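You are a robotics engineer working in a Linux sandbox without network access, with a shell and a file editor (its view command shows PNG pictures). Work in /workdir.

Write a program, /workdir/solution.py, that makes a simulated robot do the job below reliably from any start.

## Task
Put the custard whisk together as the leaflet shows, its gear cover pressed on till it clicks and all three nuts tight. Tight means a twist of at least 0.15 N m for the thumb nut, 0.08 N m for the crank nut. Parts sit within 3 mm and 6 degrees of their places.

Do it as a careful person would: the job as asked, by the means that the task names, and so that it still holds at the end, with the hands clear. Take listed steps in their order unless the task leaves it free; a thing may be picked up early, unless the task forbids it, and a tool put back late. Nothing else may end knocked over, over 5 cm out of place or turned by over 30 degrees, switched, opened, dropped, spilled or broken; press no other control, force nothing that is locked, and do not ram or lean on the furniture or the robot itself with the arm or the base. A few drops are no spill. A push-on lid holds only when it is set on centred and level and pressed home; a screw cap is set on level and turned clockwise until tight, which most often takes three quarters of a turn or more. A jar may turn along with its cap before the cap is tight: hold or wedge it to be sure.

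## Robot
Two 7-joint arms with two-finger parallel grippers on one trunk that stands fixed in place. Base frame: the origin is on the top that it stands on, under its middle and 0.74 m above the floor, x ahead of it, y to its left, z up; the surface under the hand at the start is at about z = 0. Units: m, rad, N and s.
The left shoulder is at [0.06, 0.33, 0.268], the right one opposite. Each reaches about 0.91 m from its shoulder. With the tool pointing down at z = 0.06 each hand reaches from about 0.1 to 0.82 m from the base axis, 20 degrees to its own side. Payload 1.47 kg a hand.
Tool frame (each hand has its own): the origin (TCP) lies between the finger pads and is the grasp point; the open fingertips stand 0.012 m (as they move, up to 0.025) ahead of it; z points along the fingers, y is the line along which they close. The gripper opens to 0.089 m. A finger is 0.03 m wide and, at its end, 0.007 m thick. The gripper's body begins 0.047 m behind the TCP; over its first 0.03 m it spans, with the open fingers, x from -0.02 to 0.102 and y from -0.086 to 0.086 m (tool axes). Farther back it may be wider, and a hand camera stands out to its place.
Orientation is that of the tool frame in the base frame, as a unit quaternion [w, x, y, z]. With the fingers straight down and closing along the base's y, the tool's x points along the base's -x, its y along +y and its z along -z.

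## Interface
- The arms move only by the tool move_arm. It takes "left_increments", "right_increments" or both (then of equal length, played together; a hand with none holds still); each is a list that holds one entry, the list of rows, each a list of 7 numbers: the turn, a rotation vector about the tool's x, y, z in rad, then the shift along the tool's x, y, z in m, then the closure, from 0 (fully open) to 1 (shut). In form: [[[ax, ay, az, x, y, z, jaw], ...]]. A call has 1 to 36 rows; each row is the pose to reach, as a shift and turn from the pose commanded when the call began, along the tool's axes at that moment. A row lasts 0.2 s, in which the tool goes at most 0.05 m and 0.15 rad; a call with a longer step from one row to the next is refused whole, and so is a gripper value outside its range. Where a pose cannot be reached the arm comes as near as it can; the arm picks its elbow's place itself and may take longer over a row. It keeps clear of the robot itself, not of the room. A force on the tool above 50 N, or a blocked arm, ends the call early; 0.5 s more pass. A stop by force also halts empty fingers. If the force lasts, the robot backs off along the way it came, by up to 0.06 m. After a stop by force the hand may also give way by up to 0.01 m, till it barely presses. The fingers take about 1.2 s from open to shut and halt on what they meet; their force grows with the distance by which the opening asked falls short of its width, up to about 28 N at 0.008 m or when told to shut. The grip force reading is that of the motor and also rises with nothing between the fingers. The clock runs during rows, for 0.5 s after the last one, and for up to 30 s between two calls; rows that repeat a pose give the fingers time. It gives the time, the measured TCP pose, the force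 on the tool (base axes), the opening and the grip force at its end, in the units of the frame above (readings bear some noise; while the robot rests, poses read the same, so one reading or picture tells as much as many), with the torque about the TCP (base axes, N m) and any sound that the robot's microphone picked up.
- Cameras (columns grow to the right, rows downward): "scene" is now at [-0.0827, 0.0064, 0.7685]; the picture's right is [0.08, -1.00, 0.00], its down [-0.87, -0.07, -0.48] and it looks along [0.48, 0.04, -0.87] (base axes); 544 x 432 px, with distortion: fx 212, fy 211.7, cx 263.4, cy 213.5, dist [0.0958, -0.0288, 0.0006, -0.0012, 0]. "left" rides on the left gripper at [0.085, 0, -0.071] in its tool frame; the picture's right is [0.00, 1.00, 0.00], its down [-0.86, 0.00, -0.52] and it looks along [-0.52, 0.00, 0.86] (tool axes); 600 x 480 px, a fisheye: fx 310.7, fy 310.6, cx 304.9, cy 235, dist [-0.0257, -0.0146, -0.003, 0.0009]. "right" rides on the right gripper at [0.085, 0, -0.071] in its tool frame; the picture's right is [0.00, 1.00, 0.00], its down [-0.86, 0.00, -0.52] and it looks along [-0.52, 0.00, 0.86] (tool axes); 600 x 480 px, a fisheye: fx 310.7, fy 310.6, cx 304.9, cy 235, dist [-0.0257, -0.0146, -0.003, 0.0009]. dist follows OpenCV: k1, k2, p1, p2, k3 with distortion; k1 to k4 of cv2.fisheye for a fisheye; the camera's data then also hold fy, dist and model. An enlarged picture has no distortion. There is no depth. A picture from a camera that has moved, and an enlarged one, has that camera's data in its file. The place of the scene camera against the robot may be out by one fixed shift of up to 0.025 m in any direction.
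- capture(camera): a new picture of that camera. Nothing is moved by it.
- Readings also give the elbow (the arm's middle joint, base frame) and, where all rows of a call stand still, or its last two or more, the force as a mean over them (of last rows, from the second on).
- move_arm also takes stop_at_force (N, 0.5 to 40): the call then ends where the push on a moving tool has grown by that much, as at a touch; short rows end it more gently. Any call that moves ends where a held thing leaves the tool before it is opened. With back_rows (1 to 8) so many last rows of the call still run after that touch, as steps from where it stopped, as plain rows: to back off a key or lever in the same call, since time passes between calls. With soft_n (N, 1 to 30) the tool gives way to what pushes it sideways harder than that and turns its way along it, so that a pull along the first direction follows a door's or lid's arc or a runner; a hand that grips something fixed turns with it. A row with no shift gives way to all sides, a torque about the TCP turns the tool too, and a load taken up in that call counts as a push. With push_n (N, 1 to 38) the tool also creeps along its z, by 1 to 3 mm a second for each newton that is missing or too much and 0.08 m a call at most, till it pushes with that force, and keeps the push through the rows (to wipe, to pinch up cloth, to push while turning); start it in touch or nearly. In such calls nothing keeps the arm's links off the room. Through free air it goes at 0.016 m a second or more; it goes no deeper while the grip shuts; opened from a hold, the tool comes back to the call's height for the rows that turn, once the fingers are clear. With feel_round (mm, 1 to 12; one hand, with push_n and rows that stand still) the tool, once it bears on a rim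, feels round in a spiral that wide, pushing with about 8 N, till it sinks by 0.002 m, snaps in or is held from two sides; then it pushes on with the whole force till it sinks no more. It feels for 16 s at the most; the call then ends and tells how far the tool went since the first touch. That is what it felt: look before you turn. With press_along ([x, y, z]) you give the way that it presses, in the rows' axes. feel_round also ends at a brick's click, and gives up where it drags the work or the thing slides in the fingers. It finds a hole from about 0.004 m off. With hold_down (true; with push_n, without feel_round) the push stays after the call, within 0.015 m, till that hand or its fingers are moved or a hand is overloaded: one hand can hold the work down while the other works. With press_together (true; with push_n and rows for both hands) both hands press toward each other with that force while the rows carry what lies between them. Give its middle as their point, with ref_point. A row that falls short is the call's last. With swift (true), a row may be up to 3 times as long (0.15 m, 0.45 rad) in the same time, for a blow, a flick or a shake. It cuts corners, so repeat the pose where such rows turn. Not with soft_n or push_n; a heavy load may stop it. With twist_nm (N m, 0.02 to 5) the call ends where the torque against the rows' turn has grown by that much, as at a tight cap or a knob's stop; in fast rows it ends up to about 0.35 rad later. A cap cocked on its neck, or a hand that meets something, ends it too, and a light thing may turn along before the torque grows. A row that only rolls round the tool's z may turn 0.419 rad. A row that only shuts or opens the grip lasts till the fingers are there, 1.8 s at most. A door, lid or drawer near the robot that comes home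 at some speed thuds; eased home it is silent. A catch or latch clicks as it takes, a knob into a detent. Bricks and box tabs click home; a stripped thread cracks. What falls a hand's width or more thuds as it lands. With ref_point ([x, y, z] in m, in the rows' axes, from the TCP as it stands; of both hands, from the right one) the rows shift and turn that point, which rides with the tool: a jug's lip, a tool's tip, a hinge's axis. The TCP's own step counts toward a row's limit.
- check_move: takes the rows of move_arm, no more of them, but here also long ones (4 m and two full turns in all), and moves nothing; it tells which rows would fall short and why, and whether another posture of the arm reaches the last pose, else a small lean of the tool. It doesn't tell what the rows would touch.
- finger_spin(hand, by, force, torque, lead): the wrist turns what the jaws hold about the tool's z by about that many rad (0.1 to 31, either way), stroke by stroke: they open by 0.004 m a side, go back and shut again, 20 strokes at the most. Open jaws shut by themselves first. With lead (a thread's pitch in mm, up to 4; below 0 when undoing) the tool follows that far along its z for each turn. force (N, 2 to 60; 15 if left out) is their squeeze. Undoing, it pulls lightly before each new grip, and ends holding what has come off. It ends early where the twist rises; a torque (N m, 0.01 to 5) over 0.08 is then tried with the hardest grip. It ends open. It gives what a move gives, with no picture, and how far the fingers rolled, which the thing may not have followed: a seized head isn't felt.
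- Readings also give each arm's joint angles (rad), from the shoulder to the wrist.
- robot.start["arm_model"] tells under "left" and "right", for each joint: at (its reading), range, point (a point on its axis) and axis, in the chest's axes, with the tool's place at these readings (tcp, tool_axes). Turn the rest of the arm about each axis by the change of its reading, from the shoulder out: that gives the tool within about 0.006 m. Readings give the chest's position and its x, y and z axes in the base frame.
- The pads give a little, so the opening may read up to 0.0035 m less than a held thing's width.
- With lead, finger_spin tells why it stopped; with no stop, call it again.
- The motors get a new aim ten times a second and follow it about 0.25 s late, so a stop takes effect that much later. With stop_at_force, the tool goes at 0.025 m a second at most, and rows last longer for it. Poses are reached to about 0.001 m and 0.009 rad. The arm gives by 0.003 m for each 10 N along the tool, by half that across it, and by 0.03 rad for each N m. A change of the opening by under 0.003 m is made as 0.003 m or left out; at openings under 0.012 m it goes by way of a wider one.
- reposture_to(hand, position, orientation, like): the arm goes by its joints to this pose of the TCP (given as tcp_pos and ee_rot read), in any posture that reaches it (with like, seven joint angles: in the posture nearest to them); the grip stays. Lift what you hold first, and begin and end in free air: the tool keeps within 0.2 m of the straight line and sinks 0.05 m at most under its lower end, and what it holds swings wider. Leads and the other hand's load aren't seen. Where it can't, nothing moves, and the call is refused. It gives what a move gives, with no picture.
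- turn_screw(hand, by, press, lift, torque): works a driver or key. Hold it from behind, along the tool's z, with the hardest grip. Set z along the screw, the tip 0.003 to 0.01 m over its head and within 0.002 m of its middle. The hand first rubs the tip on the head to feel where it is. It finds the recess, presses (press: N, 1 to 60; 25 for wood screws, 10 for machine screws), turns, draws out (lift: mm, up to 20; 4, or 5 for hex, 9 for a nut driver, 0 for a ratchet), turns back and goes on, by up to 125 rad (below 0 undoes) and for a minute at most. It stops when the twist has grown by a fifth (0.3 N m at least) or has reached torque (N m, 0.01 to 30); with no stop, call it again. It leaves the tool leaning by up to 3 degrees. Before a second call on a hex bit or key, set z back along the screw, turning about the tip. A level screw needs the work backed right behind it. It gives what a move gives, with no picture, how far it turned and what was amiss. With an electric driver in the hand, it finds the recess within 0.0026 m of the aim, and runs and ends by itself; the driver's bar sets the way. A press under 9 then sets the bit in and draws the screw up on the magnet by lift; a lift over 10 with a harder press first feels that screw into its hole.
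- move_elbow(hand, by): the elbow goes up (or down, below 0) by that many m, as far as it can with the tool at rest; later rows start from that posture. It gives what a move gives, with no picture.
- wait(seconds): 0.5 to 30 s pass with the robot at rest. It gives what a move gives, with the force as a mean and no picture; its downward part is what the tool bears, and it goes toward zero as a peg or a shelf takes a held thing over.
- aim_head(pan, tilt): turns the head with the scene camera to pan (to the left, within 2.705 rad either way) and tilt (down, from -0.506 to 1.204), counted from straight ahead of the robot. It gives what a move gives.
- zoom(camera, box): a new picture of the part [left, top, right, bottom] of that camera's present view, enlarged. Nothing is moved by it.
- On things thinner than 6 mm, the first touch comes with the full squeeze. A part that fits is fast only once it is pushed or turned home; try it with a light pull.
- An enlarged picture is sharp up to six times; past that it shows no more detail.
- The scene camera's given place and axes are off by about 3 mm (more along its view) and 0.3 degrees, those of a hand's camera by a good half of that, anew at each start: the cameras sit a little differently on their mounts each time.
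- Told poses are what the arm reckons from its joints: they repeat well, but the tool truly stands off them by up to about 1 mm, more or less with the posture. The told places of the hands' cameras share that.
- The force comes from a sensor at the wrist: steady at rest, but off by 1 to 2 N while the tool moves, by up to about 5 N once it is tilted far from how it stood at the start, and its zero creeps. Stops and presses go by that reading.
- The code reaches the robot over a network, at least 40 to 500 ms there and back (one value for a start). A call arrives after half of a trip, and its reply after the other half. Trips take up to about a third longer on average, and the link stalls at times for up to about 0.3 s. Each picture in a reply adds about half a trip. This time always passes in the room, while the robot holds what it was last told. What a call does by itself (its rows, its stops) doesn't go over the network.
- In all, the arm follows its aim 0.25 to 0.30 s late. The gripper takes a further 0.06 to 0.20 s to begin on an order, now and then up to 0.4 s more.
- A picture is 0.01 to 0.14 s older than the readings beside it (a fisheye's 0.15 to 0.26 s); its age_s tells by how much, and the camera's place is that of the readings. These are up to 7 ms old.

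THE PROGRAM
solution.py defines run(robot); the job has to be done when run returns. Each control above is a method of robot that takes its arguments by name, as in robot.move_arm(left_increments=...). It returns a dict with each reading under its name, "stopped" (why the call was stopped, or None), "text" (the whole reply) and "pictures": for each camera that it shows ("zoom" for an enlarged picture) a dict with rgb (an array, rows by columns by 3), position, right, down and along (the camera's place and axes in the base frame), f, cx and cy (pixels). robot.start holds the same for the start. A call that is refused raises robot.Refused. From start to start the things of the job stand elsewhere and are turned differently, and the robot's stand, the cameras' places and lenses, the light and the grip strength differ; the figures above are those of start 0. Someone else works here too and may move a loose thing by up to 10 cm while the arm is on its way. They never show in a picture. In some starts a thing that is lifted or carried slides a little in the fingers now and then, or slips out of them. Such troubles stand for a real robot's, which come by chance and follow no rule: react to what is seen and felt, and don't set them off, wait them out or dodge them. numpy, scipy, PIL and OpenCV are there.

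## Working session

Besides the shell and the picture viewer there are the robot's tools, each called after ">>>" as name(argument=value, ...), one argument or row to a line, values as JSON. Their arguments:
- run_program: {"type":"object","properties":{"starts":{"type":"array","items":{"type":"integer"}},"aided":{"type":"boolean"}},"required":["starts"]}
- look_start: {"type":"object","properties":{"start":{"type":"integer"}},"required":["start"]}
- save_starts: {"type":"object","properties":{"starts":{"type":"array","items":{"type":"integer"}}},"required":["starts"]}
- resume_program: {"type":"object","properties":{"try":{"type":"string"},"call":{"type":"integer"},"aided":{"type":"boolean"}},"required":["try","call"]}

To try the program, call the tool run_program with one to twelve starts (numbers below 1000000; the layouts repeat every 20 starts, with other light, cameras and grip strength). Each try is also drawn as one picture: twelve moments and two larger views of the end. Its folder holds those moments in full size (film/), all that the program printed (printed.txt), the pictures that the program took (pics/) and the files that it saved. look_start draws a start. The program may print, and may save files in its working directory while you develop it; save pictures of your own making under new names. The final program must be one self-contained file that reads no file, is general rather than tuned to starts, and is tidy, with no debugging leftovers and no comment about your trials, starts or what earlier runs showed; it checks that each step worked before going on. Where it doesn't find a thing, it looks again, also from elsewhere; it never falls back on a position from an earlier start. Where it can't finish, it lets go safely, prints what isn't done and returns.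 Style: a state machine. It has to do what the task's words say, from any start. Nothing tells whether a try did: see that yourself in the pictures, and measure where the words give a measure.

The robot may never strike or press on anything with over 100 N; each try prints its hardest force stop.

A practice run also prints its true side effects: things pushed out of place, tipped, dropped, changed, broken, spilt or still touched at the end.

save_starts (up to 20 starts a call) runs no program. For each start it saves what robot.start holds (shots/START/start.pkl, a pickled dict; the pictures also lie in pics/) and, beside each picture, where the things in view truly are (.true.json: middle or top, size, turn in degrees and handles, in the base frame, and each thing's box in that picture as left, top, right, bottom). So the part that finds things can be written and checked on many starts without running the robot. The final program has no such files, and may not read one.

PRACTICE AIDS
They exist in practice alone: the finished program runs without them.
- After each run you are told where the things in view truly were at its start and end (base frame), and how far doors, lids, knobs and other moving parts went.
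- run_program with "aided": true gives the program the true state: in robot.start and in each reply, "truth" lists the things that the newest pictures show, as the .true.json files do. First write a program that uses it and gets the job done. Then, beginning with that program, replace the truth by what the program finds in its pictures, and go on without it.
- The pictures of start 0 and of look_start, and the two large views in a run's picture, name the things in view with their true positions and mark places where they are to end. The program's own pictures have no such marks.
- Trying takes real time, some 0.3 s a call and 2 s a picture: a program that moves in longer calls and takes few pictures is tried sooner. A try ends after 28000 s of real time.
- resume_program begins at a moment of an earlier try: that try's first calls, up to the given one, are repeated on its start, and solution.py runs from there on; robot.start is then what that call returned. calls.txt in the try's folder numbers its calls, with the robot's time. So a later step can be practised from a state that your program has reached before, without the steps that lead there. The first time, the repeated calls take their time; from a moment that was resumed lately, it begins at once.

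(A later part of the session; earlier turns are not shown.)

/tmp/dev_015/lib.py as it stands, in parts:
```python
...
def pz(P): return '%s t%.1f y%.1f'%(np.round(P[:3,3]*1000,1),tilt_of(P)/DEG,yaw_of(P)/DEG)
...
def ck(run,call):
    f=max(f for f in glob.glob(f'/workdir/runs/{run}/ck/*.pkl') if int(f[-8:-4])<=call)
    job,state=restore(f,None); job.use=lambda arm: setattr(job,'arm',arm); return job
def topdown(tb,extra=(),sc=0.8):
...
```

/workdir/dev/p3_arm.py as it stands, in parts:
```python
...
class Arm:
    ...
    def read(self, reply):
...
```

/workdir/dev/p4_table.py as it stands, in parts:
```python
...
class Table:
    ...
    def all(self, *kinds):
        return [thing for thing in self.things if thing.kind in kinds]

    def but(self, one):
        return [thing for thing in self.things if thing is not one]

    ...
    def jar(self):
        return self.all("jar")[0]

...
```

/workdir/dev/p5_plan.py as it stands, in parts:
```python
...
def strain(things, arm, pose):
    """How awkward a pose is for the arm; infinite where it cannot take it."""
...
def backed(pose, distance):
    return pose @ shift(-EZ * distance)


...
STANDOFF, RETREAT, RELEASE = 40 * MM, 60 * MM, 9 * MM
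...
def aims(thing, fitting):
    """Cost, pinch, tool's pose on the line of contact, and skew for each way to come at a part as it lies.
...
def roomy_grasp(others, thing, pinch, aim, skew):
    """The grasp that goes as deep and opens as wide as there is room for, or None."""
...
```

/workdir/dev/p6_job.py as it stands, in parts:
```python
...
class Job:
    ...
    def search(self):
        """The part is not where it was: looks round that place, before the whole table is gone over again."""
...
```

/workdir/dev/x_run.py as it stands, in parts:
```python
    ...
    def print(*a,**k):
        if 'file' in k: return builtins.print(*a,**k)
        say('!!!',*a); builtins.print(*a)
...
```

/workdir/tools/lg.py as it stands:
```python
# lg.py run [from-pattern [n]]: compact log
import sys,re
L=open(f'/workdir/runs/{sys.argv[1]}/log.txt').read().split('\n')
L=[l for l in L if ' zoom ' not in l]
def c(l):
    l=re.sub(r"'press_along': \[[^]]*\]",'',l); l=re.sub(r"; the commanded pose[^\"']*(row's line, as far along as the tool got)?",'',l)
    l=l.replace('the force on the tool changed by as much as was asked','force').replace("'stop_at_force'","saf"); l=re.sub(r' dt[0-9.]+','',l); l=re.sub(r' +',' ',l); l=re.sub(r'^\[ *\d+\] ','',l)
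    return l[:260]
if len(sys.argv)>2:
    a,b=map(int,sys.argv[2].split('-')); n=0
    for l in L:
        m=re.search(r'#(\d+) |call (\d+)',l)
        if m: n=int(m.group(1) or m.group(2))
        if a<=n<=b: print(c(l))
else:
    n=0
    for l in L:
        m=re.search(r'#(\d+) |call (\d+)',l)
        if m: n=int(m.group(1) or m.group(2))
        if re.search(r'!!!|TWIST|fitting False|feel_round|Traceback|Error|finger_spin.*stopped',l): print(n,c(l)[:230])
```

>>> run_program(
  starts=[53,43,47,50,51,52,54,55],
)

```text
start 53: the program ran to its end; ended at 1349 s after 459 calls; force stops 0; side effects: cw crank is still touched; picture: runs/020_start53/film.png
truly, at the start (base frame, m): whisk jar middle [0.309, 0.035, 0.053], turned -93.0 degrees; whisk bridge middle [0.322, 0.405, 0.041], turned -85.0 degrees; beater middle [0.389, 0.237, 0.019], turned -180.0 degrees; small gear middle [0.181, 0.08, 0.006], turned -134.0 degrees; beater middle [0.218, 0.34, 0.061], turned 90.0 degrees; small gear middle [0.286, -0.241, 0.016], turned -97.0 degrees; large gear middle [0.401, -0.336, 0.023], turned 7.0 degrees; crank middle [0.171, -0.403, 0.012], turned -17.0 degrees; thumb nut middle [0.326, 0.21, 0.019], turned -3.0 degrees; thumb nut middle [0.127, 0.211, 0.009], turned 144.0 degrees; gear cover middle [0.114, -0.108, 0.019], turned 150.0 degrees; crank nut middle [0.305, -0.423, 0.008], turned -26.0 degrees; whisk leaflet middle [0.524, 0.005, 0.133], turned -93.0 degrees; gear board middle [0.261, -0.223, 0.005], turned -91.0 degrees; beater board middle [0.268, 0.325, 0.014], turned -90.0 degrees
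truly, at the end (base frame, m): whisk jar middle [0.308, 0.037, 0.053], turned -92.0 degrees; whisk bridge middle [0.308, 0.037, 0.113], turned 87.0 degrees; beater middle [0.31, 0.074, 0.061], turned -3.0 degrees; small gear middle [0.31, 0.074, 0.102], turned 177.0 degrees; beater middle [0.306, -0.001, 0.061], turned 2.0 degrees; small gear middle [0.306, -0.001, 0.102], turned -3.0 degrees; large gear middle [0.308, 0.037, 0.114], turned 87.0 degrees; crank middle [0.279, -0.45, 0.034], turned -118.0 degrees; thumb nut middle [0.304, -0.051, 0.101], turned -176.0 degrees; thumb nut middle [0.312, 0.125, 0.101], turned -111.0 degrees; gear cover middle [0.308, 0.037, 0.105], turned 87.0 degrees; crank nut middle [0.298, -0.411, 0.008], turned -40.0 degrees; gear board middle [0.261, -0.223, 0.005], turned -91.0 degrees; beater board middle [0.268, 0.325, 0.014], turned -90.0 degrees
beater: the beater does not lie as it did
thumb nut: the right arm has no clear way
thumb nut: the right arm has no clear way
thumb nut: the right arm has no clear way
crank: something is in the fingers' way
crank: something is in the fingers' way
crank: something is in the fingers' way
crank: something is in the fingers' way
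crank: something is in the fingers' way
crank: something is in the fingers' way
crank: the right arm did not get where it was sent (stopped in row 3 (right hand): the force on the tool changed by as much as was asked; the commanded pose now lies on the row's line, as far along as the tool got)
crank: the right arm did not get where it was sent (stopped in row 3 (right hand): the force on the tool changed by as much as was asked; the commanded pose now lies on the row's line, as far along as the tool got)
dev stop

start 43: the program ran to its end; ended at 1106 s after 334 calls; force stops 0; side effects: none; picture: runs/020_start43/film.png
truly, at the start (base frame, m): whisk jar middle [0.331, 0.096, 0.053], turned 120.0 degrees; whisk bridge middle [0.29, 0.558, 0.031], turned -178.0 degrees; beater middle [0.483, 0.229, 0.051], turned 100.0 degrees; small gear middle [0.384, -0.405, 0.006], turned -12.0 degrees; beater middle [0.421, 0.346, 0.025], turned 179.0 degrees; small gear middle [0.354, -0.148, 0.016], turned -96.0 degrees; large gear middle [0.363, -0.248, 0.028], turned 65.0 degrees; crank middle [0.243, -0.08, 0.03], turned 44.0 degrees; thumb nut middle [0.36, 0.485, 0.019], turned 45.0 degrees; thumb nut middle [0.346, 0.291, 0.019], turned -87.0 degrees; gear cover middle [0.449, -0.117, 0.023], turned -84.0 degrees; crank nut middle [0.48, -0.224, 0.018], turned -125.0 degrees; gear board middle [0.368, -0.175, 0.005], turned -90.0 degrees; whisk leaflet middle [0.621, 0.121, 0.133], turned -91.0 degrees
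truly, at the end (base frame, m): whisk jar middle [0.33, 0.096, 0.053], turned 121.0 degrees; whisk bridge middle [0.33, 0.096, 0.113], turned 121.0 degrees; beater middle [0.35, 0.064, 0.061], turned -150.0 degrees; small gear middle [0.311, 0.128, 0.102], turned 122.0 degrees; beater middle [0.311, 0.128, 0.061], turned 32.0 degrees; small gear middle [0.35, 0.063, 0.102], turned 31.0 degrees; large gear middle [0.33, 0.096, 0.114], turned 121.0 degrees; crank middle [0.317, 0.118, 0.138], turned 121.0 degrees; thumb nut middle [0.376, 0.021, 0.101], turned -42.0 degrees; thumb nut middle [0.285, 0.172, 0.101], turned -146.0 degrees; gear cover middle [0.33, 0.096, 0.105], turned -58.0 degrees; crank nut middle [0.33, 0.096, 0.14], turned -20.0 degrees; beater board middle [0.368, 0.375, 0.014], turned -90.0 degrees; gear board middle [0.368, -0.175, 0.005], turned -90.0 degrees
beater: the beater does not lie as it did
small gear: the right arm did not get where it was sent (stopped in row 7 (right hand): the held thing left the tool; the commanded pose is now the measured one)
small gear: the small gear is not where it was
The whisk is together.

start 47: the program ran to its end; ended at 273 s after 118 calls; force stops 0; side effects: none; picture: runs/020_start47/film.png
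truly, at the start (base frame, m): whisk jar middle [0.323, 0.048, 0.053], turned 12.0 degrees; whisk bridge middle [0.303, 0.499, 0.031], turned -2.0 degrees; beater middle [0.243, 0.252, 0.025], turned -142.0 degrees; small gear middle [0.277, -0.362, 0.012], turned -104.0 degrees; beater middle [0.358, 0.374, 0.025], turned -36.0 degrees; small gear middle [0.349, -0.2, 0.016], turned -1.0 degrees; large gear middle [0.253, -0.155, 0.026], turned -16.0 degrees; crank middle [0.438, -0.293, 0.03], turned 92.0 degrees; thumb nut middle [0.341, 0.199, 0.019], turned 147.0 degrees; thumb nut middle [0.487, 0.142, 0.009], turned -7.0 degrees; gear cover middle [0.445, -0.156, 0.023], turned -90.0 degrees; crank nut middle [0.365, -0.135, 0.018], turned 56.0 degrees; gear board middle [0.38, -0.216, 0.005], turned -90.0 degrees; whisk leaflet middle [0.613, 0.05, 0.133], turned -90.0 degrees; beater board middle [0.331, 0.333, 0.014], turned -91.0 degrees
truly, at the end (base frame, m): whisk jar middle [0.323, 0.048, 0.053], turned 12.0 degrees; whisk bridge middle [0.303, 0.499, 0.031], turned -2.0 degrees; beater middle [0.36, 0.056, 0.061], turned 73.0 degrees; small gear middle [0.277, -0.362, 0.012], turned -104.0 degrees; beater middle [0.287, 0.041, 0.061], turned -123.0 degrees; small gear middle [0.349, -0.2, 0.016], turned -1.0 degrees; large gear middle [0.253, -0.155, 0.026], turned -16.0 degrees; crank middle [0.438, -0.293, 0.03], turned 92.0 degrees; thumb nut middle [0.341, 0.199, 0.019], turned 147.0 degrees; thumb nut middle [0.487, 0.142, 0.009], turned -7.0 degrees; gear cover middle [0.445, -0.156, 0.023], turned -90.0 degrees; crank nut middle [0.365, -0.135, 0.018], turned 56.0 degrees; beater board middle [0.331, 0.333, 0.014], turned -91.0 degrees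; gear board middle [0.38, -0.216, 0.005], turned -90.0 degrees
bridge: the bridge cannot be taken as it lies
bridge: the bridge cannot be taken as it lies
bridge: the bridge cannot be taken as it lies
bridge: the bridge cannot be taken as it lies
bridge: the bridge cannot be taken as it lies
bridge: the bridge cannot be taken as it lies
bridge: the bridge cannot be taken as it lies
bridge: the bridge cannot be taken as it lies
bridge: the bridge cannot be taken as it lies
dev stop

start 50: the program ran to its end; ended at 1154 s after 357 calls; force stops 0; side effects: none; picture: runs/020_start50/film.png
truly, at the start (base frame, m): whisk jar middle [0.378, 0.069, 0.053], turned -88.0 degrees; whisk bridge middle [0.478, 0.392, 0.041], turned 13.0 degrees; beater middle [0.222, 0.194, 0.051], turned 45.0 degrees; small gear middle [0.589, -0.339, 0.006], turned 9.0 degrees; beater middle [0.392, 0.318, 0.025], turned 95.0 degrees; small gear middle [0.336, -0.253, 0.016], turned -43.0 degrees; large gear middle [0.439, -0.161, 0.028], turned -36.0 degrees; crank middle [0.333, -0.106, 0.03], turned -44.0 degrees; thumb nut middle [0.211, 0.257, 0.009], turned 85.0 degrees; thumb nut middle [0.262, 0.121, 0.009], turned -148.0 degrees; gear cover middle [0.318, -0.424, 0.013], turned 2.0 degrees; crank nut middle [0.275, -0.343, 0.018], turned -162.0 degrees; gear board middle [0.356, -0.222, 0.005], turned -88.0 degrees; whisk leaflet middle [0.621, 0.043, 0.133], turned -88.0 degrees; beater board middle [0.368, 0.325, 0.014], turned -90.0 degrees
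truly, at the end (base frame, m): whisk jar middle [0.377, 0.069, 0.053], turned -88.0 degrees; whisk bridge middle [0.378, 0.069, 0.113], turned 92.0 degrees; beater middle [0.379, 0.032, 0.061], turned 99.0 degrees; small gear middle [0.376, 0.106, 0.102], turned 93.0 degrees; beater middle [0.376, 0.107, 0.061], turned 98.0 degrees; small gear middle [0.379, 0.031, 0.102], turned 4.0 degrees; large gear middle [0.377, 0.069, 0.114], turned 32.0 degrees; crank middle [0.378, 0.043, 0.138], turned -88.0 degrees; thumb nut middle [0.374, 0.157, 0.101], turned 145.0 degrees; thumb nut middle [0.38, -0.019, 0.101], turned 84.0 degrees; gear cover middle [0.378, 0.069, 0.105], turned 92.0 degrees; crank nut middle [0.378, 0.069, 0.14], turned -83.0 degrees; gear board middle [0.356, -0.222, 0.005], turned -88.0 degrees; beater board middle [0.368, 0.325, 0.014], turned -90.0 degrees
The whisk is together.

start 51: the program ran to its end; ended at 1174 s after 371 calls; force stops 0; side effects: none; picture: runs/020_start51/film.png
truly, at the start (base frame, m): whisk jar middle [0.396, 0.014, 0.053], turned -93.0 degrees; whisk bridge middle [0.436, 0.354, 0.041], turned 58.0 degrees; beater middle [0.424, 0.19, 0.025], turned -46.0 degrees; small gear middle [0.579, -0.28, 0.006], turned 57.0 degrees; beater middle [0.323, 0.287, 0.061], turned 92.0 degrees; small gear middle [0.31, -0.259, 0.016], turned 106.0 degrees; large gear middle [0.169, -0.174, 0.023], turned -113.0 degrees; crank middle [0.411, -0.364, 0.03], turned -16.0 degrees; thumb nut middle [0.234, -0.086, 0.009], turned -40.0 degrees; thumb nut middle [0.214, 0.273, 0.009], turned -25.0 degrees; gear cover middle [0.35, -0.16, 0.023], turned 7.0 degrees; crank nut middle [0.528, -0.338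, 0.008], turned -86.0 degrees; gear board middle [0.322, -0.276, 0.005], turned -82.0 degrees; beater board middle [0.374, 0.274, 0.014], turned -88.0 degrees; whisk leaflet middle [0.623, -0.013, 0.133], turned -90.0 degrees; basket board middle [0.585, 0.29, 0.665], turned -90.0 degrees
truly, at the end (base frame, m): whisk jar middle [0.396, 0.013, 0.053], turned -93.0 degrees; whisk bridge middle [0.396, 0.013, 0.113], turned -93.0 degrees; beater middle [0.398, 0.051, 0.061], turned 2.0 degrees; small gear middle [0.398, 0.051, 0.102], turned -92.0 degrees; beater middle [0.393, -0.024, 0.061], turned -3.0 degrees; small gear middle [0.393, -0.024, 0.102], turned 177.0 degrees; large gear middle [0.396, 0.013, 0.114], turned 147.0 degrees; crank middle [0.397, 0.039, 0.138], turned 87.0 degrees; thumb nut middle [0.4, 0.101, 0.101], turned -87.0 degrees; thumb nut middle [0.391, -0.074, 0.101], turned -41.0 degrees; gear cover middle [0.396, 0.013, 0.105], turned 87.0 degrees; crank nut middle [0.396, 0.013, 0.14], turned 25.0 degrees; gear board middle [0.322, -0.276, 0.005], turned -82.0 degrees; beater board middle [0.374, 0.274, 0.014], turned -88.0 degrees
crank nut: the right arm did not get where it was sent (stopped in row 7 (right hand): the held thing left the tool; the commanded pose is now the measured one)
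crank nut: the crank nut is not where it was
The whisk is together.

start 52: the program ran to its end; ended at 1416 s after 483 calls; force stops 0; side effects: none; picture: runs/020_start52/film.png
truly, at the start (base frame, m): whisk jar middle [0.378, 0.194, 0.053], turned -99.0 degrees; whisk bridge middle [0.435, 0.458, 0.041], turned -108.0 degrees; beater middle [0.257, 0.501, 0.025], turned -134.0 degrees; small gear middle [0.501, -0.246, 0.006], turned -38.0 degrees; beater middle [0.318, 0.497, 0.061], turned 95.0 degrees; small gear middle [0.327, -0.021, 0.016], turned 103.0 degrees; large gear middle [0.215, 0.123, 0.018], turned 101.0 degrees; crank middle [0.272, -0.245, 0.02], turned 39.0 degrees; thumb nut middle [0.234, 0.46, 0.012], turned 85.0 degrees; thumb nut middle [0.248, 0.238, 0.009], turned 24.0 degrees; gear cover middle [0.249, -0.011, 0.023], turned 91.0 degrees; crank nut middle [0.336, -0.202, 0.018], turned -91.0 degrees; gear board middle [0.368, -0.075, 0.005], turned -90.0 degrees; whisk leaflet middle [0.625, 0.185, 0.133], turned -93.0 degrees; beater board middle [0.369, 0.486, 0.014], turned -85.0 degrees
truly, at the end (base frame, m): whisk jar middle [0.376, 0.195, 0.053], turned -96.0 degrees; whisk bridge middle [0.376, 0.196, 0.113], turned 84.0 degrees; beater middle [0.38, 0.232, 0.061], turned 1.0 degrees; small gear middle [0.38, 0.232, 0.102], turned -95.0 degrees; beater middle [0.372, 0.158, 0.061], turned -89.0 degrees; small gear middle [0.372, 0.158, 0.102], turned 175.0 degrees; large gear middle [0.376, 0.196, 0.114], turned 144.0 degrees; crank middle [0.374, 0.17, 0.138], turned -96.0 degrees; thumb nut middle [0.386, 0.283, 0.101], turned -140.0 degrees; thumb nut middle [0.366, 0.108, 0.101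], turned 8.0 degrees; gear cover middle [0.376, 0.196, 0.105], turned 84.0 degrees; crank nut middle [0.376, 0.196, 0.14], turned -21.0 degrees; beater board middle [0.369, 0.486, 0.014], turned -85.0 degrees
beater: the left arm did not get where it was sent (stopped in row 7 (left hand): the held thing left the tool; the commanded pose is now the measured one)
beater: the beater is not where it was
thumb nut: the thumb nut does not lie as it did
thumb nut: the left arm did not get where it was sent (stopped in row 18 (left hand): the held thing left the tool; the commanded pose is now the measured one)
thumb nut: the thumb nut is not where it was
thumb nut: the left arm did not get where it was sent (stopped in row 9 (left hand): the held thing left the tool; the commanded pose is now the measured one)
thumb nut: the thumb nut is not where it was
small gear: the right arm did not get where it was sent (stopped in row 11 (right hand): the held thing left the tool; the commanded pose is now the measured one)
small gear: the small gear is not where it was
The whisk is together.

start 54: the program ran to its end; ended at 458 s after 335 calls; force stops 0; side effects: none; picture: runs/020_start54/film.png
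truly, at the start (base frame, m): whisk jar middle [0.387, 0.09, 0.053], turned 90.0 degrees; whisk bridge middle [0.477, 0.481, 0.041], turned -150.0 degrees; beater middle [0.469, 0.231, 0.051], turned 35.0 degrees; small gear middle [0.553, -0.276, 0.006], turned -77.0 degrees; beater middle [0.417, 0.346, 0.025], turned 75.0 degrees; small gear middle [0.36, -0.163, 0.016], turned -26.0 degrees; large gear middle [0.245, -0.112, 0.026], turned 31.0 degrees; crank middle [0.35, -0.104, 0.03], turned -4.0 degrees; thumb nut middle [0.284, 0.407, 0.019], turned -9.0 degrees; thumb nut middle [0.468, 0.353, 0.019], turned -44.0 degrees; gear cover middle [0.438, -0.113, 0.023], turned -93.0 degrees; crank nut middle [0.436, -0.268, 0.018], turned 142.0 degrees; whisk leaflet middle [0.627, 0.084, 0.133], turned -90.0 degrees; gear board middle [0.37, -0.17, 0.005], turned -93.0 degrees; beater board middle [0.368, 0.375, 0.014], turned -90.0 degrees
truly, at the end (base frame, m): whisk jar middle [0.387, 0.09, 0.053], turned 90.0 degrees; whisk bridge middle [0.387, 0.09, 0.113], turned 90.0 degrees; beater middle [0.387, 0.052, 0.061], turned -61.0 degrees; small gear middle [0.553, -0.276, 0.006], turned -77.0 degrees; beater middle [0.387, 0.127, 0.061], turned -88.0 degrees; small gear middle [0.36, -0.163, 0.016], turned -26.0 degrees; large gear middle [0.245, -0.112, 0.026], turned 31.0 degrees; crank middle [0.35, -0.104, 0.03], turned -4.0 degrees; thumb nut middle [0.284, 0.407, 0.019], turned -9.0 degrees; thumb nut middle [0.468, 0.353, 0.019], turned -44.0 degrees; gear cover middle [0.438, -0.113, 0.023], turned -93.0 degrees; crank nut middle [0.436, -0.268, 0.018], turned 142.0 degrees; whisk leaflet middle [0.627, 0.084, 0.133], turned -90.0 degrees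; beater board middle [0.368, 0.375, 0.014], turned -90.0 degrees; gear board middle [0.37, -0.17, 0.005], turned -93.0 degrees
beater: the beater does not lie as it did
beater: the beater is not where it was
bridge: it slipped out of the fingers
bridge: the bridge is not where it was
bridge: it was not found
bridge: the bridge is not where it was
bridge: it was not found
bridge: it was not found
bridge: it was not found
bridge: it was not found
bridge: it was not found
bridge: the bridge is not where it was
dev stop

start 55: the program ran to its end; ended at 1159 s after 345 calls; force stops 0; side effects: none; picture: runs/020_start55/film.png
truly, at the start (base frame, m): whisk jar middle [0.353, 0.11, 0.053], turned -80.0 degrees; whisk bridge middle [0.429, 0.441, 0.041], turned -28.0 degrees; beater middle [0.185, 0.404, 0.051], turned -112.0 degrees; small gear middle [0.193, -0.148, 0.016], turned 109.0 degrees; beater middle [0.268, 0.404, 0.061], turned 87.0 degrees; small gear middle [0.302, -0.215, 0.016], turned -58.0 degrees; large gear middle [0.311, -0.337, 0.018], turned -16.0 degrees; crank middle [0.441, -0.221, 0.025], turned 144.0 degrees; thumb nut middle [0.402, 0.343, 0.019], turned 69.0 degrees; thumb nut middle [0.188, 0.172, 0.009], turned -100.0 degrees; gear cover middle [0.342, -0.111, 0.023], turned 19.0 degrees; crank nut middle [0.426, -0.043, 0.01], turned -5.0 degrees; whisk leaflet middle [0.573, 0.119, 0.133], turned -91.0 degrees; gear board middle [0.298, -0.171, 0.005], turned -98.0 degrees; beater board middle [0.317, 0.386, 0.014], turned -93.0 degrees
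truly, at the end (base frame, m): whisk jar middle [0.349, 0.112, 0.053], turned -82.0 degrees; whisk bridge middle [0.348, 0.112, 0.113], turned -82.0 degrees; beater middle [0.354, 0.075, 0.061], turned 104.0 degrees; small gear middle [0.344, 0.149, 0.102], turned 98.0 degrees; beater middle [0.344, 0.149, 0.061], turned 15.0 degrees; small gear middle [0.354, 0.074, 0.102], turned 8.0 degrees; large gear middle [0.348, 0.112, 0.114], turned 98.0 degrees; crank middle [0.352, 0.086, 0.138], turned -82.0 degrees; thumb nut middle [0.361, 0.025, 0.101], turned -27.0 degrees; thumb nut middle [0.337, 0.199, 0.101], turned -78.0 degrees; gear cover middle [0.348, 0.112, 0.105], turned 98.0 degrees; crank nut middle [0.348, 0.112, 0.14], turned 143.0 degrees; beater board middle [0.317, 0.386, 0.014], turned -93.0 degrees; gear board middle [0.298, -0.171, 0.005], turned -98.0 degrees
cover: the cover does not lie as it did
cover: the cover is not where it was
The whisk is together.
```

```bash
cd /workdir; grep -c CRASH runs/020*/log.txt; python3 tools/lg.py 020_start54 | head -8; python3 tools/lg.py 020_start54 85-125 | cut -c1-220
```

```text
runs/020_start43/log.txt:0
runs/020_start47/log.txt:0
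runs/020_start50/log.txt:0
runs/020_start51/log.txt:0
runs/020_start52/log.txt:0
runs/020_start53/log.txt:0
runs/020_start54/log.txt:0
runs/020_start55/log.txt:0
56 !!! beater: the beater does not lie as it did
60 !!! beater: the beater is not where it was
105 !!! bridge: it slipped out of the fingers
107 !!! bridge: the bridge is not where it was
136 !!! bridge: it was not found
169 !!! bridge: the bridge is not where it was
193 !!! bridge: it was not found
219 !!! bridge: it was not found
#87 L 20 [406.3 127.8 169.5] F [ 0.2 -0.1 -0.7] M [ 0.02 0.04 -0.02] op88.7 q7 0.44 
#88 L 1 [406.5 129.6 169.5] F [ 0.4 -0.3 -0.6] M [ 0.05 0.08 -0.03] op88.7 q7 0.43 
whisk [0.52] [388.3 90.7 1.1] t0.4 y88.9
seated beater [0.48] [389.1 128.1 11.7] t0.1 y-88.5
sits [ 0. 0.1 -0.2] t0.3 y2.6
== choose beater call 89
== look bridge call 89
#91 L 13 [503. 481.5 180.1] F [ 0.7 0. -0.7] M [-0.01 0.13 -0.01] op88.7 q7 -0.33 
look bridge [0.5] [478.2 482.4 11.1] t0.6 y30.0
#94 L 12 [490.8 503.3 181.9] F [ 0.5 0. -0.4] M [-0.01 0.07 -0.03] op88.7 q7 0.51 
look bridge [0.45] [477.3 483.4 11.3] t0.6 y30.2
== plan bridge call 95
plan left fitting True cost 0.38 open 76 pitch -0 [477.2 483.1 33.4] t180.0 y149.8
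== approach bridge call 95
#97 L 6 {saf: 10} [477.9 482.9 73.6] F [0.4 0.1 0.2] M [-0.01 0.07 -0.01] op76.0 q7 0.09 
pick bridge [0.68 0.43] [477.4 483. 10.7] t0.1 y30.0
moved 0.7 mm 0.2 deg
== take bridge call 98
#99 L 5 {saf: 8} [477.6 482.8 55. ] F [0.5 0.1 0. ] M [-0.02 0.07 -0.02] op76.0 q7 0.05 
#100 L 9 {saf: 6} [478.1 482.8 32.4] F [-0.1 -0.1 0. ] M [ 0. -0.02 -0.02] op76.0 q7 0.01 
#101 L 1 [478.1 482.7 32.5] F [0.2 0. 0.3] M [ 0.03 0.02 -0.02] op58.0 q7 0.01 
#102 L 7 [477.4 483.3 78. ] F [ 0.4 0. -2.1] M [ 0. 0.05 -0.01] op58.0 q7 0.08 
== carry bridge call 102
#104 L 20 [386.6 89.8 156.9] F [ 0.5 0.3 -2. ] M [-0.06 0.07 -0.01] op51.5 q7 -0.95 
#105 L 2 [387.5 90.4 157.1] F [ 0.3 0.1 -1.6] M [-0.01 0.05 -0.01] op51.5 q7 -0.94 
!!! bridge: it slipped out of the fingers
== recover bridge call 105
#106 wait {'seconds': 1} []
#107 L 7 {saf: 20} [386.8 90.3 197.3] F [ 0.5 -0.2 -2. ] M [ 0.03 0.07 -0.01] op51.5 q7 -0.94 
== search bridge call 107
!!! bridge: the bridge is not where it was
#109 L 3 [387.3 55.1 201.9] F [ 0.8 -0.6 -0.4] M [0.1 0.12 0.01] op88.7 q7 -0.75 
== survey bridge call 110
#112 L 8 [399.8 250.7 239.9] F [ 0.8 -0.1 -0.3] M [ 0. 0.12 -0.05] op88.7 q7 -1.53 
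#116 L 8 [400. 430.2 240.7] F [ 0.6 0.2 -0.6] M [-0.06 0.08 -0.04] op88.7 q7 -1.91 
#120 L 8 [399.5 599.8 239.7] F [ 0.6 -0.1 -0.3] M [ 0. 0.07 -0.05] op88.7 q7 -2.63 
#124 L 5 [329.9 600.4 299.6] F [ 1.1 0. -0.3] M [-0.01 0.15 -0.06] op88.7 q7 -2.19 
```

```bash
cd /workdir && cat dev/p1b_parts.py; grep -n "zoom" runs/020_start54/log.txt | sed -n 30,42p; cat tools/sf.py
```

```text
# ---------------------------------------------------------------------------------------------
# The gripper
# ---------------------------------------------------------------------------------------------

WIDEST = 88.8 * MM


def tip_reach(opening):
    """How far the fingertips stand ahead of the TCP; they swing forward on their links as they shut."""
    return np.sqrt((55 * MM) ** 2 - (opening / 2 - 9 * MM) ** 2) - 30.7 * MM


@lru_cache(None)
def hand_boxes(opening):
    """The hand at an opening (mm) as boxes in the tool's frame: x0, x1, y0, y1, z0, z1 in mm."""
    y, z = opening / 2, tip_reach(opening * MM) / MM
    finger = [(-15, 15, y, y + 8.5, z - 14, z), (-15, 15, y, y + 13, z - 38, z - 14),
              (-17, 17, y + 2, y + 24, z - 51, z - 38), (-20, 20, y + 4, y + 36, z - 75, z - 51)]
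    other = [(x0, x1, -y1, -y0, z0, z1) for x0, x1, y0, y1, z0, z1 in finger]
    body = [(-21, 21, -62, 62, -77, -47), (-40, 40, -66, 66, -150, -77), (40, 104, -46, 46, -150, -52),
            (-46, 46, -46, 46, -260, -150)]
    return np.array(finger + other + body, float)


@lru_cache(None)
def hand_points(opening):
    low, high = hand_boxes(opening)[:, None, ::2], hand_boxes(opening)[:, None, 1::2]
    return (low + (high - low) * np.array(list(itertools.product((0, 0.5, 1), repeat=3)))).reshape(-1, 3) * MM


@lru_cache(None)
def hand_shape(opening):
    return Shape([block(*(box + [-1, 1, -1, 1, -1, 1])) for box in hand_boxes(opening)[:10]], spacing=100)


def finger_outline():
    """The open fingers' outline as the hand's camera sees it."""
    lines = [((-13.56, 44.4, -22), (-13.56, 44.49, 9)), ((-12, 44.4, 9.57), (12, 44.4, 9.71)),
             ((15, 52.47, -3), (15, 52.43, 9)), ((15, 47.5, 10.37), (15, 50.5, 10.37)),
             ((15, 53.42, -23), (15, 53.37, -8))]
    rims = [(np.array(line) * [1, side, 1], unit(EX - EZ)) for line in lines for side in (1, -1)]
    return Shape([], rims, [block(-1, 1, -1, 1, 20, 22)], spacing=0.3)


# ---------------------------------------------------------------------------------------------
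# The whisk's parts and what else stands on the table (mm; z up from each thing's underside)
# ---------------------------------------------------------------------------------------------

def teeth(root, count, phase):
    def section(z, share, tip):
        side = np.array([[root - 1, 1.63 * share, z], [root + 2.6, 1.63 * share, z], [tip, 0.63 * share, z]])
        return np.vstack([side * [1, -1, 1], side[::-1]])

    tooth = [section(0, 0.37, root + 4.55), section(2, 1, root + 5.05),
             section(10, 1, root + 5.05), section(12, 0.37, root + 4.55)]
    return [[apply(spin(phase + k * 2 * np.pi / count), loop) for loop in tooth] for k in range(count)]


def nut_shape(radius, boss, height):
    profile = [(boss, 0), (boss, 5.2), (radius, 5.9), (radius, height - 0.7), (radius - 0.8, height)]
    return Shape([lathe(profile)], [(circle(3.3, height), EZ), (circle(3.3, 0), -EZ)])


def beater_shape():
    loop = [(3, 24), (13, 25.3), (19.5, 32.3), (19.5, 50), (13, 60), (3, 64)]
    wires = [wire(*[heading(angle) * radius + EZ * z for radius, z in ends], 1.25)
             for angle in np.radians([45, 135, 225, 315]) for ends in zip(loop, loop[1:])]
    return Shape([lathe([(3, 0), (3.95, 1.2), (3.95, 85.5)], 24), SQUARE_TIP, *wires])


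def bridge_shape():
    holes = [(circle(radius, z, at=(side * x, 0)), EZ)
             for radius, x, z in ((3.2, STUD_X, 10), (4.17, SOCKET_X, 14)) for side in (1, -1)]
    return Shape([block(-105, 105, -29, 29, 0, 10), block(-55.3, 55.3, -26, 26, 10, 14),
                  lathe([(4, 14), (4, 48.3)], 24), lathe([(3, 48.3), (3, 60.8), (2, 62.3)], 24)], holes)


def jar_shape():
    lofts, rims = [], [(circle(68.7, LUG_TOP, 72), EZ)]
    for side in (1, -1):
        lofts += [block(*sorted((side * 68, side * 101.8)), -13.75, 13.75, 66.5, LUG_TOP),
                  lathe([(3, LUG_TOP), (3, 103.5), (2, 105)], 24, (side * STUD_X, 0)),
                  lathe([(9.9, SOCKET_FLOOR), (9.9, SOCKET_TOP)], at=(side * SOCKET_X, 0))]
        rims.append((circle(7.4, SOCKET_TOP, at=(side * SOCKET_X, 0)), EZ))
    ring = [[apply(spin(k * np.pi / 10), loop) for loop in block(65, 68.4, -10.8, 10.8, 65, LUG_TOP - 0.5)]
            for k in range(20)]
    return Shape(lofts, rims, ring, walls=[circle(68.5, z, 72) for z in (2, 18, 34, 50)])


def leaflet_shape():
    """A sheet that leans back on a prop; its origin is the middle of its lower edge."""
    def on_sheet(*points):
        return np.array([[up * np.cos(62 * DEG), across, up * np.sin(62 * DEG)] for across, up in points])

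    lines = [on_sheet((-202, up), (202, up)) for up in (8, 98, 188)]
    lines += [on_sheet((across, low), (across, high)) for across, low, high in
              ((-202, 8, 278), (-101, 98, 278), (-50.5, 8, 98), (0, 98, 278), (101, 8, 278), (202, 8, 278))]
    body = [rectangle(1, 193, -210, 210, 0), rectangle(142, 146, -210, 210, 265)]
    return Shape([body], [(line, np.array([-0.883, 0, 0.469])) for line in lines], spacing=3)


STUD_X, SOCKET_X, LUG_TOP, SOCKET_TOP, SOCKET_FLOOR = 88, 37.5, 81.5, 28.5, 10.5
SQUARE_TIP = [circle(3.93, 85.5, 4), circle(3.93, 98, 4), circle(1.63, 102, 4)]
HEX_HEAD = [hexagon(14, 23), hexagon(14, 33.5), hexagon(11.8, 35)]
SHELF = block(-300, 0, -900, 900, 615, 900)
SHAPES = {
    "jar": jar_shape(),
    "beater": beater_shape(),
    "bridge": bridge_shape(),
    "thumb nut": nut_shape(12.3, 7.75, 18),
    "crank nut": nut_shape(11.3, 7.95, 16),
    "small gear": Shape([lathe([(12, 0), (12, 12)]), *teeth(12, 12, 15 * DEG)], [(circle(4.3, 12, 4), EZ)]),
    "large gear": Shape([lathe([(19.5, 0), (19.5, 12)]), lathe([(10, 12), (10, 23)]), HEX_HEAD, *teeth(19.5, 18, 0)]),
    "cover": Shape([block(-59.1, 59.1, -29, 29, 0, 25)], [(circle(10.55, 25), EZ)]),
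    "crank": Shape([[hexagon(24.2, 0), hexagon(24.2, 12)], block(10, 62, -6.3, 6.3, 0, 8),
                    lathe([(5.8, 8), (10.4, 16), (10.4, 36), (7, 40)], at=(54, 0))],
                   [(hexagon(14.6, 12), EZ), (hexagon(14.6, 0), -EZ)]),
    "board": Shape([block(-120, 120, -135, 135, 0, 10)], spacing=3),
    "leaflet": leaflet_shape(),
    "wall": Shape([block(0, 50, -900, 900, 0, 615), SHELF], spacing=1000),
    "arm base": Shape([lathe([(65, 0), (65, 12)], 16), lathe([(52, 12), (52, 200)], 16),
                       lathe([(62, 200), (62, 300)], 16)], spacing=8),
    "mast": Shape([lathe([(50, 0), (50, 70)], 16), block(-110, 55, -45, 55, 70, 150),
                   lathe([(30, 150), (30, 300)], 12, (-50, 0))], spacing=8),
    "block": Shape([block(-20, 20, -65, 65, 0, 18)], [(circle(4.3, 18, at=(0, y)), EZ) for y in (45, -45)]),
}


def rests(azimuths, *bases, period=360):
    """Orientations: each base one, turned round the vertical in so many steps."""
    return [spin(k * period * DEG / azimuths) @ base for base in bases for k in range(azimuths)]


def leaning(tilts, rolls=(0,), step=20):
    """Orientations of a round part whose axis leans by these angles, to any side."""
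    return [pose for tilt in tilts for pose in rests(max(1, round(360 * np.sin(tilt * DEG) / step)),
                                                     *[turn(EY * tilt * DEG) @ spin(roll * DEG) for roll in rolls])]


@dataclass
class Kind:
    """What there is to know of a loose part to find it.

    spread: the size of its patch of colour. slack: how far its middle may be from that patch's.
    rests: the ways in which it may lie. sure: the least score of a true fit, seen from close by."""
    count: int
    tint: str
    spread: float
    slack: float
    rests: list
    sure: float = 0.33


NUT_RESTS = leaning((0, 20, 40, 62, 90, 115, 140, 160, 180))
ON_EDGE = turn(EX * np.pi / 2)
KINDS = {
    "bridge": Kind(1, "red", 40 * MM, 60 * MM, rests(72, np.eye(4), period=180), 0.5),
    "large gear": Kind(1, "yellow", 12 * MM, 10 * MM, leaning((0, 14, 28, 45, 120), (0, 6.7, 13.3), 16)),
    "cover": Kind(1, "blue", 22 * MM, 30 * MM, rests(45, np.eye(4), period=180), 0.4),
    "crank": Kind(1, "dark", 7 * MM, 40 * MM, rests(45, np.eye(4), ON_EDGE, ON_EDGE.T, turn(EY * 153 * DEG))),
    "crank nut": Kind(1, "yellow", 7 * MM, 9 * MM, NUT_RESTS),
    "thumb nut": Kind(2, "dark", 7 * MM, 9 * MM, NUT_RESTS),
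    "beater": Kind(2, "busy", 12 * MM, 25 * MM, leaning((0,), (0, 22, 45, 67)) + leaning((12, 25, 45), (0,), 8)
                   + leaning((70, 92, 114), (0, 45), 6)),
    "small gear": Kind(2, "busy", 9 * MM, 12 * MM, leaning((0, 15, 30, 45, 90), (0, 7.5, 15, 22.5), 16)),
}
KEYS = {
    "beater": Shape([SQUARE_TIP], spacing=0.2),
    "small gear": Shape([], [(circle(4.3, 12, 4), EZ)], [lathe([(12, 0), (12, 12)])], spacing=0.2),
    "large gear": Shape([HEX_HEAD], hidden=[lathe([(4, 35), (4, 44)])], spacing=0.3),
}


166:[ 442] #85 zoom 29 left [172, 44, 435, 307] dt2.7
171:[ 453] #89 zoom 30 left [222, 132, 386, 297] dt2.3
178:[ 465] #92 zoom 31 left [163, 20, 413, 270] dt2.3
181:[ 475] #95 zoom 32 left [194, 23, 443, 273] dt2.4
187:[ 487] #98 zoom 33 left [121, 14, 487, 380] dt2.1
205:[ 522] #110 zoom 34 left [97, 0, 509, 411] dt2.4
208:[ 527] #113 zoom 35 left [75, 30, 320, 275] dt1.9
209:[ 530] #114 zoom 36 left [290, 30, 535, 275] dt2.4
211:[ 535] #117 zoom 37 left [75, 30, 320, 275] dt2.5
212:[ 538] #118 zoom 38 left [290, 30, 535, 275] dt2.8
214:[ 544] #121 zoom 39 left [75, 30, 320, 275] dt2.7
215:[ 546] #122 zoom 40 left [290, 30, 535, 275] dt2.3
218:[ 554] #127 zoom 41 right [75, 30, 320, 275] dt2.1
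# sf.py run cols size pattern...  montage of fit overlays
import sys,glob,cv2,numpy as np
run,cols,N=sys.argv[1],int(sys.argv[2]),int(sys.argv[3]); fs=[]
for p in sys.argv[4:]: fs+=sorted(glob.glob(f'/workdir/runs/{run}/fits/*{p}*'))
M=np.zeros(((len(fs)+cols-1)//cols*N,cols*N,3),np.uint8)
for k,f in enumerate(fs):
    im=cv2.imread(f); s=N/max(im.shape[:2]); im=cv2.resize(im,None,fx=s,fy=s,interpolation=cv2.INTER_AREA)[:N,:N]
    M[k//cols*N:k//cols*N+im.shape[0],k%cols*N:k%cols*N+im.shape[1]]=im
cv2.imwrite('/workdir/v/a.png',M)
```

```bash
cd /workdir && python3 - <<'F'
import glob,re
for f in sorted(glob.glob('runs/0[12]*/log.txt')):
    L=open(f).read().split('\n'); jar=None; take=None
    for i,l in enumerate(L):
        m=re.search(r'(whisk|jar) \[.*?\] \[(.*?)\]',l)
        if m: jar=[float(x) for x in m.group(2).split()]
        m=re.search(r'== (take|pick) (.*) call',l)
        if m: kind=m.group(2)
        m=re.search(r'#\d+ [LR] 1 +dt\S+ \[(.*?)\]',l)
        if m: take=[float(x) for x in m.group(1).split()]
        if 'held thing left' in l and '#' in l[:10]:
            m=re.search(r'#(\d+) [LR] (\d+).*?\[(.*?)\].*row (\d+)',l); p=[float(x) for x in m.group(3).split()]
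            import math
            print(f[5:16],kind,'call',m.group(1),'row',m.group(4),'/',m.group(2),'z %.0f'%p[2],'from pick %.0f'%math.dist(p,take),'to jar %.0f'%math.dist(p[:2],jar[:2]))
F
python3 tools/lg.py 020_start47 80-92 | cut -c1-200
```

```text
015_start22 bridge call 85 row 5 / 20 z 150 from pick 118 to jar 344
015_start22 bridge call 102 row 9 / 20 z 153 from pick 162 to jar 252
020_start43 small gear call 182 row 7 / 7 z 83 from pick 45 to jar 245
020_start51 crank nut call 294 row 7 / 7 z 71 from pick 41 to jar 374
020_start52 beater call 61 row 7 / 7 z 96 from pick 45 to jar 315
020_start52 thumb nut call 183 row 18 / 20 z 126 from pick 97 to jar 411
020_start52 thumb nut call 204 row 9 / 20 z 153 from pick 144 to jar 447
020_start52 small gear call 346 row 11 / 20 z 206 from pick 281 to jar 240
#80 L 7 {saf: 20} [317.5 528.4 208.4] F [ 0. -0.3 0. ] M [ 0.05 -0.01 0. ] op88.7 q7 0.61 
== choose bridge call 80
== look bridge call 80
#82 L 12 [327.5 498.5 170.9] F [-0.2 0.1 -0.1] M [ 0. -0.03 0. ] op88.7 q7 -0.15 
look bridge [0.74] [302.5 499.4 0.4] t0.2 y178.0
== plan bridge call 83
!!! bridge: the bridge cannot be taken as it lies
== recover bridge call 83
#84 wait {'seconds': 1} []
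#85 L 7 {saf: 20} [334.3 498.4 210. ] F [ 0.2 0.4 -0.3] M [-0.05 0.03 -0.01] op88.7 q7 -0.15 
== choose bridge call 85
== look bridge call 85
#87 L 12 [314.4 478.2 171.3] F [ 0. -0.2 -0.3] M [ 0.04 0. -0.02] op88.7 q7 -0.89 
look bridge [0.63] [302.7 499.7 0.6] t0.2 y-2.1
== plan bridge call 88
!!! bridge: the bridge cannot be taken as it lies
== recover bridge call 88
#89 wait {'seconds': 1} []
#90 L 7 {saf: 20} [318.7 471.9 210.2] F [ 0.2 0.3 -0.2] M [-0.04 0.02 -0.01] op88.7 q7 -0.90 
== choose bridge call 90
== look bridge call 90
#92 L 7 [374.2 459.1 147.5] F [ 0.5 0.2 -0.1] M [0.02 0.07 0.02] op88.7 q7 -0.53 
look bridge [0.54] [302.4 499.5 -0.1] t0.3 y-2.0
```

```bash
cd /workdir && cat > /tmp/t47.py <<'F'
exec(open('/workdir/dev/lib.py').read())
job=ck('020_start47',95); tb=job.table; th=tb.all('bridge')[0]; job.thing=th
print(pz(th.pose)); [print(t.kind,pz(t.pose)) for t in tb.things]
cv2.imwrite('/workdir/v/a.png',topdown(tb))
others=tb.but(th)
for cost,pinch,aim,skew in aims(th,True):
    g=roomy_grasp(others,th,pinch,aim,skew); print(round(cost,2),pz(th.pose@aim),g and (g.opening,g.cost), g and [[strain(others,a,backed(th.pose@g.pose,b)) for b in (0,STANDOFF)] for a in job.arms])
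F
OMP_NUM_THREADS=1 python3 /tmp/t47.py
```

```text
[302.5 499.5  -0.1] t0.0 y-2.0
arm base [ 60.2 330.1   0. ] t0.0 y0.0
arm base [  60.2 -329.9    0. ] t0.0 y0.0
mast [0. 0. 0.] t0.0 y0.0
leaflet [514.9  49.7   1. ] t0.1 y0.3
wall [714.9   0.    0. ] t0.0 y0.0
jar [322.4  47.    2.2] t0.4 y12.2
board [331.5 332.8  -1.4] t0.1 y-1.4
board [ 376.7 -216.5   -1.9] t0.2 y0.2
block [281.6 392.7   8.7] t0.3 y-1.4
bridge [302.5 499.5  -0.1] t0.0 y-2.0
large gear [ 257.2 -155.9    9.6] t26.7 y165.5
cover [ 442.5 -157.1    8. ] t1.3 y90.2
crank [ 434.9 -320.1   10.9] t1.1 y91.3
crank nut [ 361.  -136.2    7.1] t3.8 y1.0
thumb nut [341.6 201.7  11.2] t4.6 y-60.8
thumb nut [486.  142.   -2.7] t0.5 y1.7
beater [285.8  39.1  12.9] t0.4 y-122.8
beater [359.1  54.9  12.4] t0.4 y72.2
small gear [ 346.2 -200.7    9. ] t5.5 y-1.5
small gear [ 274.1 -360.     9.5] t26.3 y-72.9
0.0 [302.5 499.5   5.6] t180.0 y2.0 None None
1.2 [295.5 499.7   5.6] t180.0 y2.0 None None
1.2 [309.5 499.2   5.6] t180.0 y2.0 None None
0.0 [302.5 499.5   5.6] t180.0 y-178.0 None None
1.2 [309.5 499.2   5.6] t180.0 y-178.0 None None
1.2 [295.5 499.7   5.6] t180.0 y-178.0 None None
```

View /workdir/v/a.png

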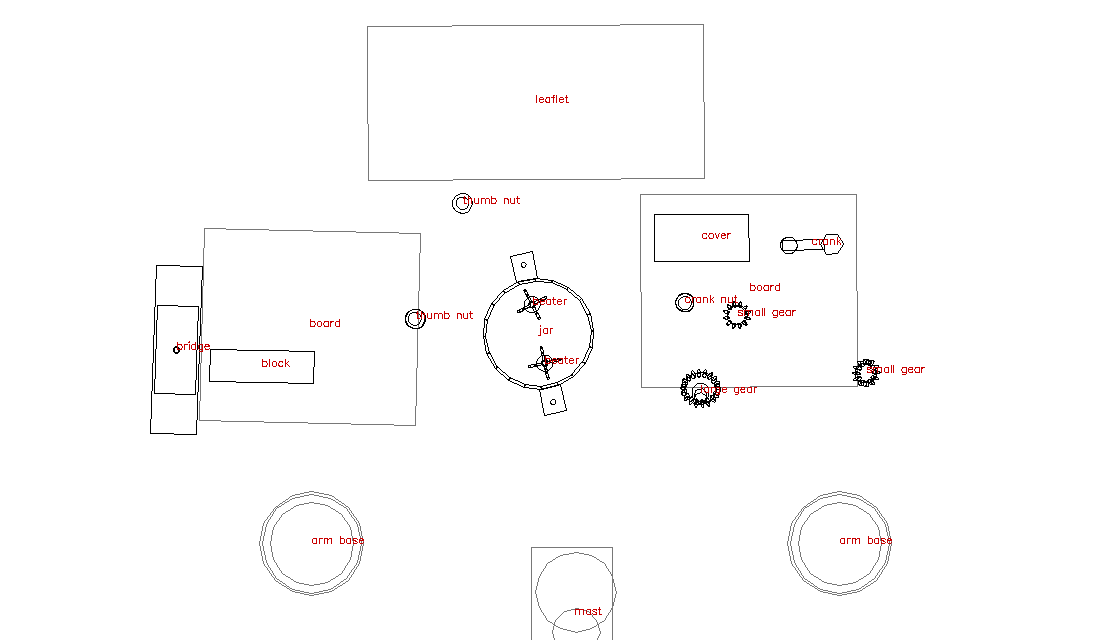

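```bash
cd /workdir && ls runs/020_start47/fits | grep bridge | head -4; f=$(ls runs/020_start47/fits/*look_bridge* | head -1); python3 -c "
import cv2,sys; cv2.imwrite('v/b.png',cv2.imread('$f'))"
```

```text
027_look_bridge.jpg
028_look_bridge.jpg
029_look_bridge.jpg
030_look_bridge.jpg
```

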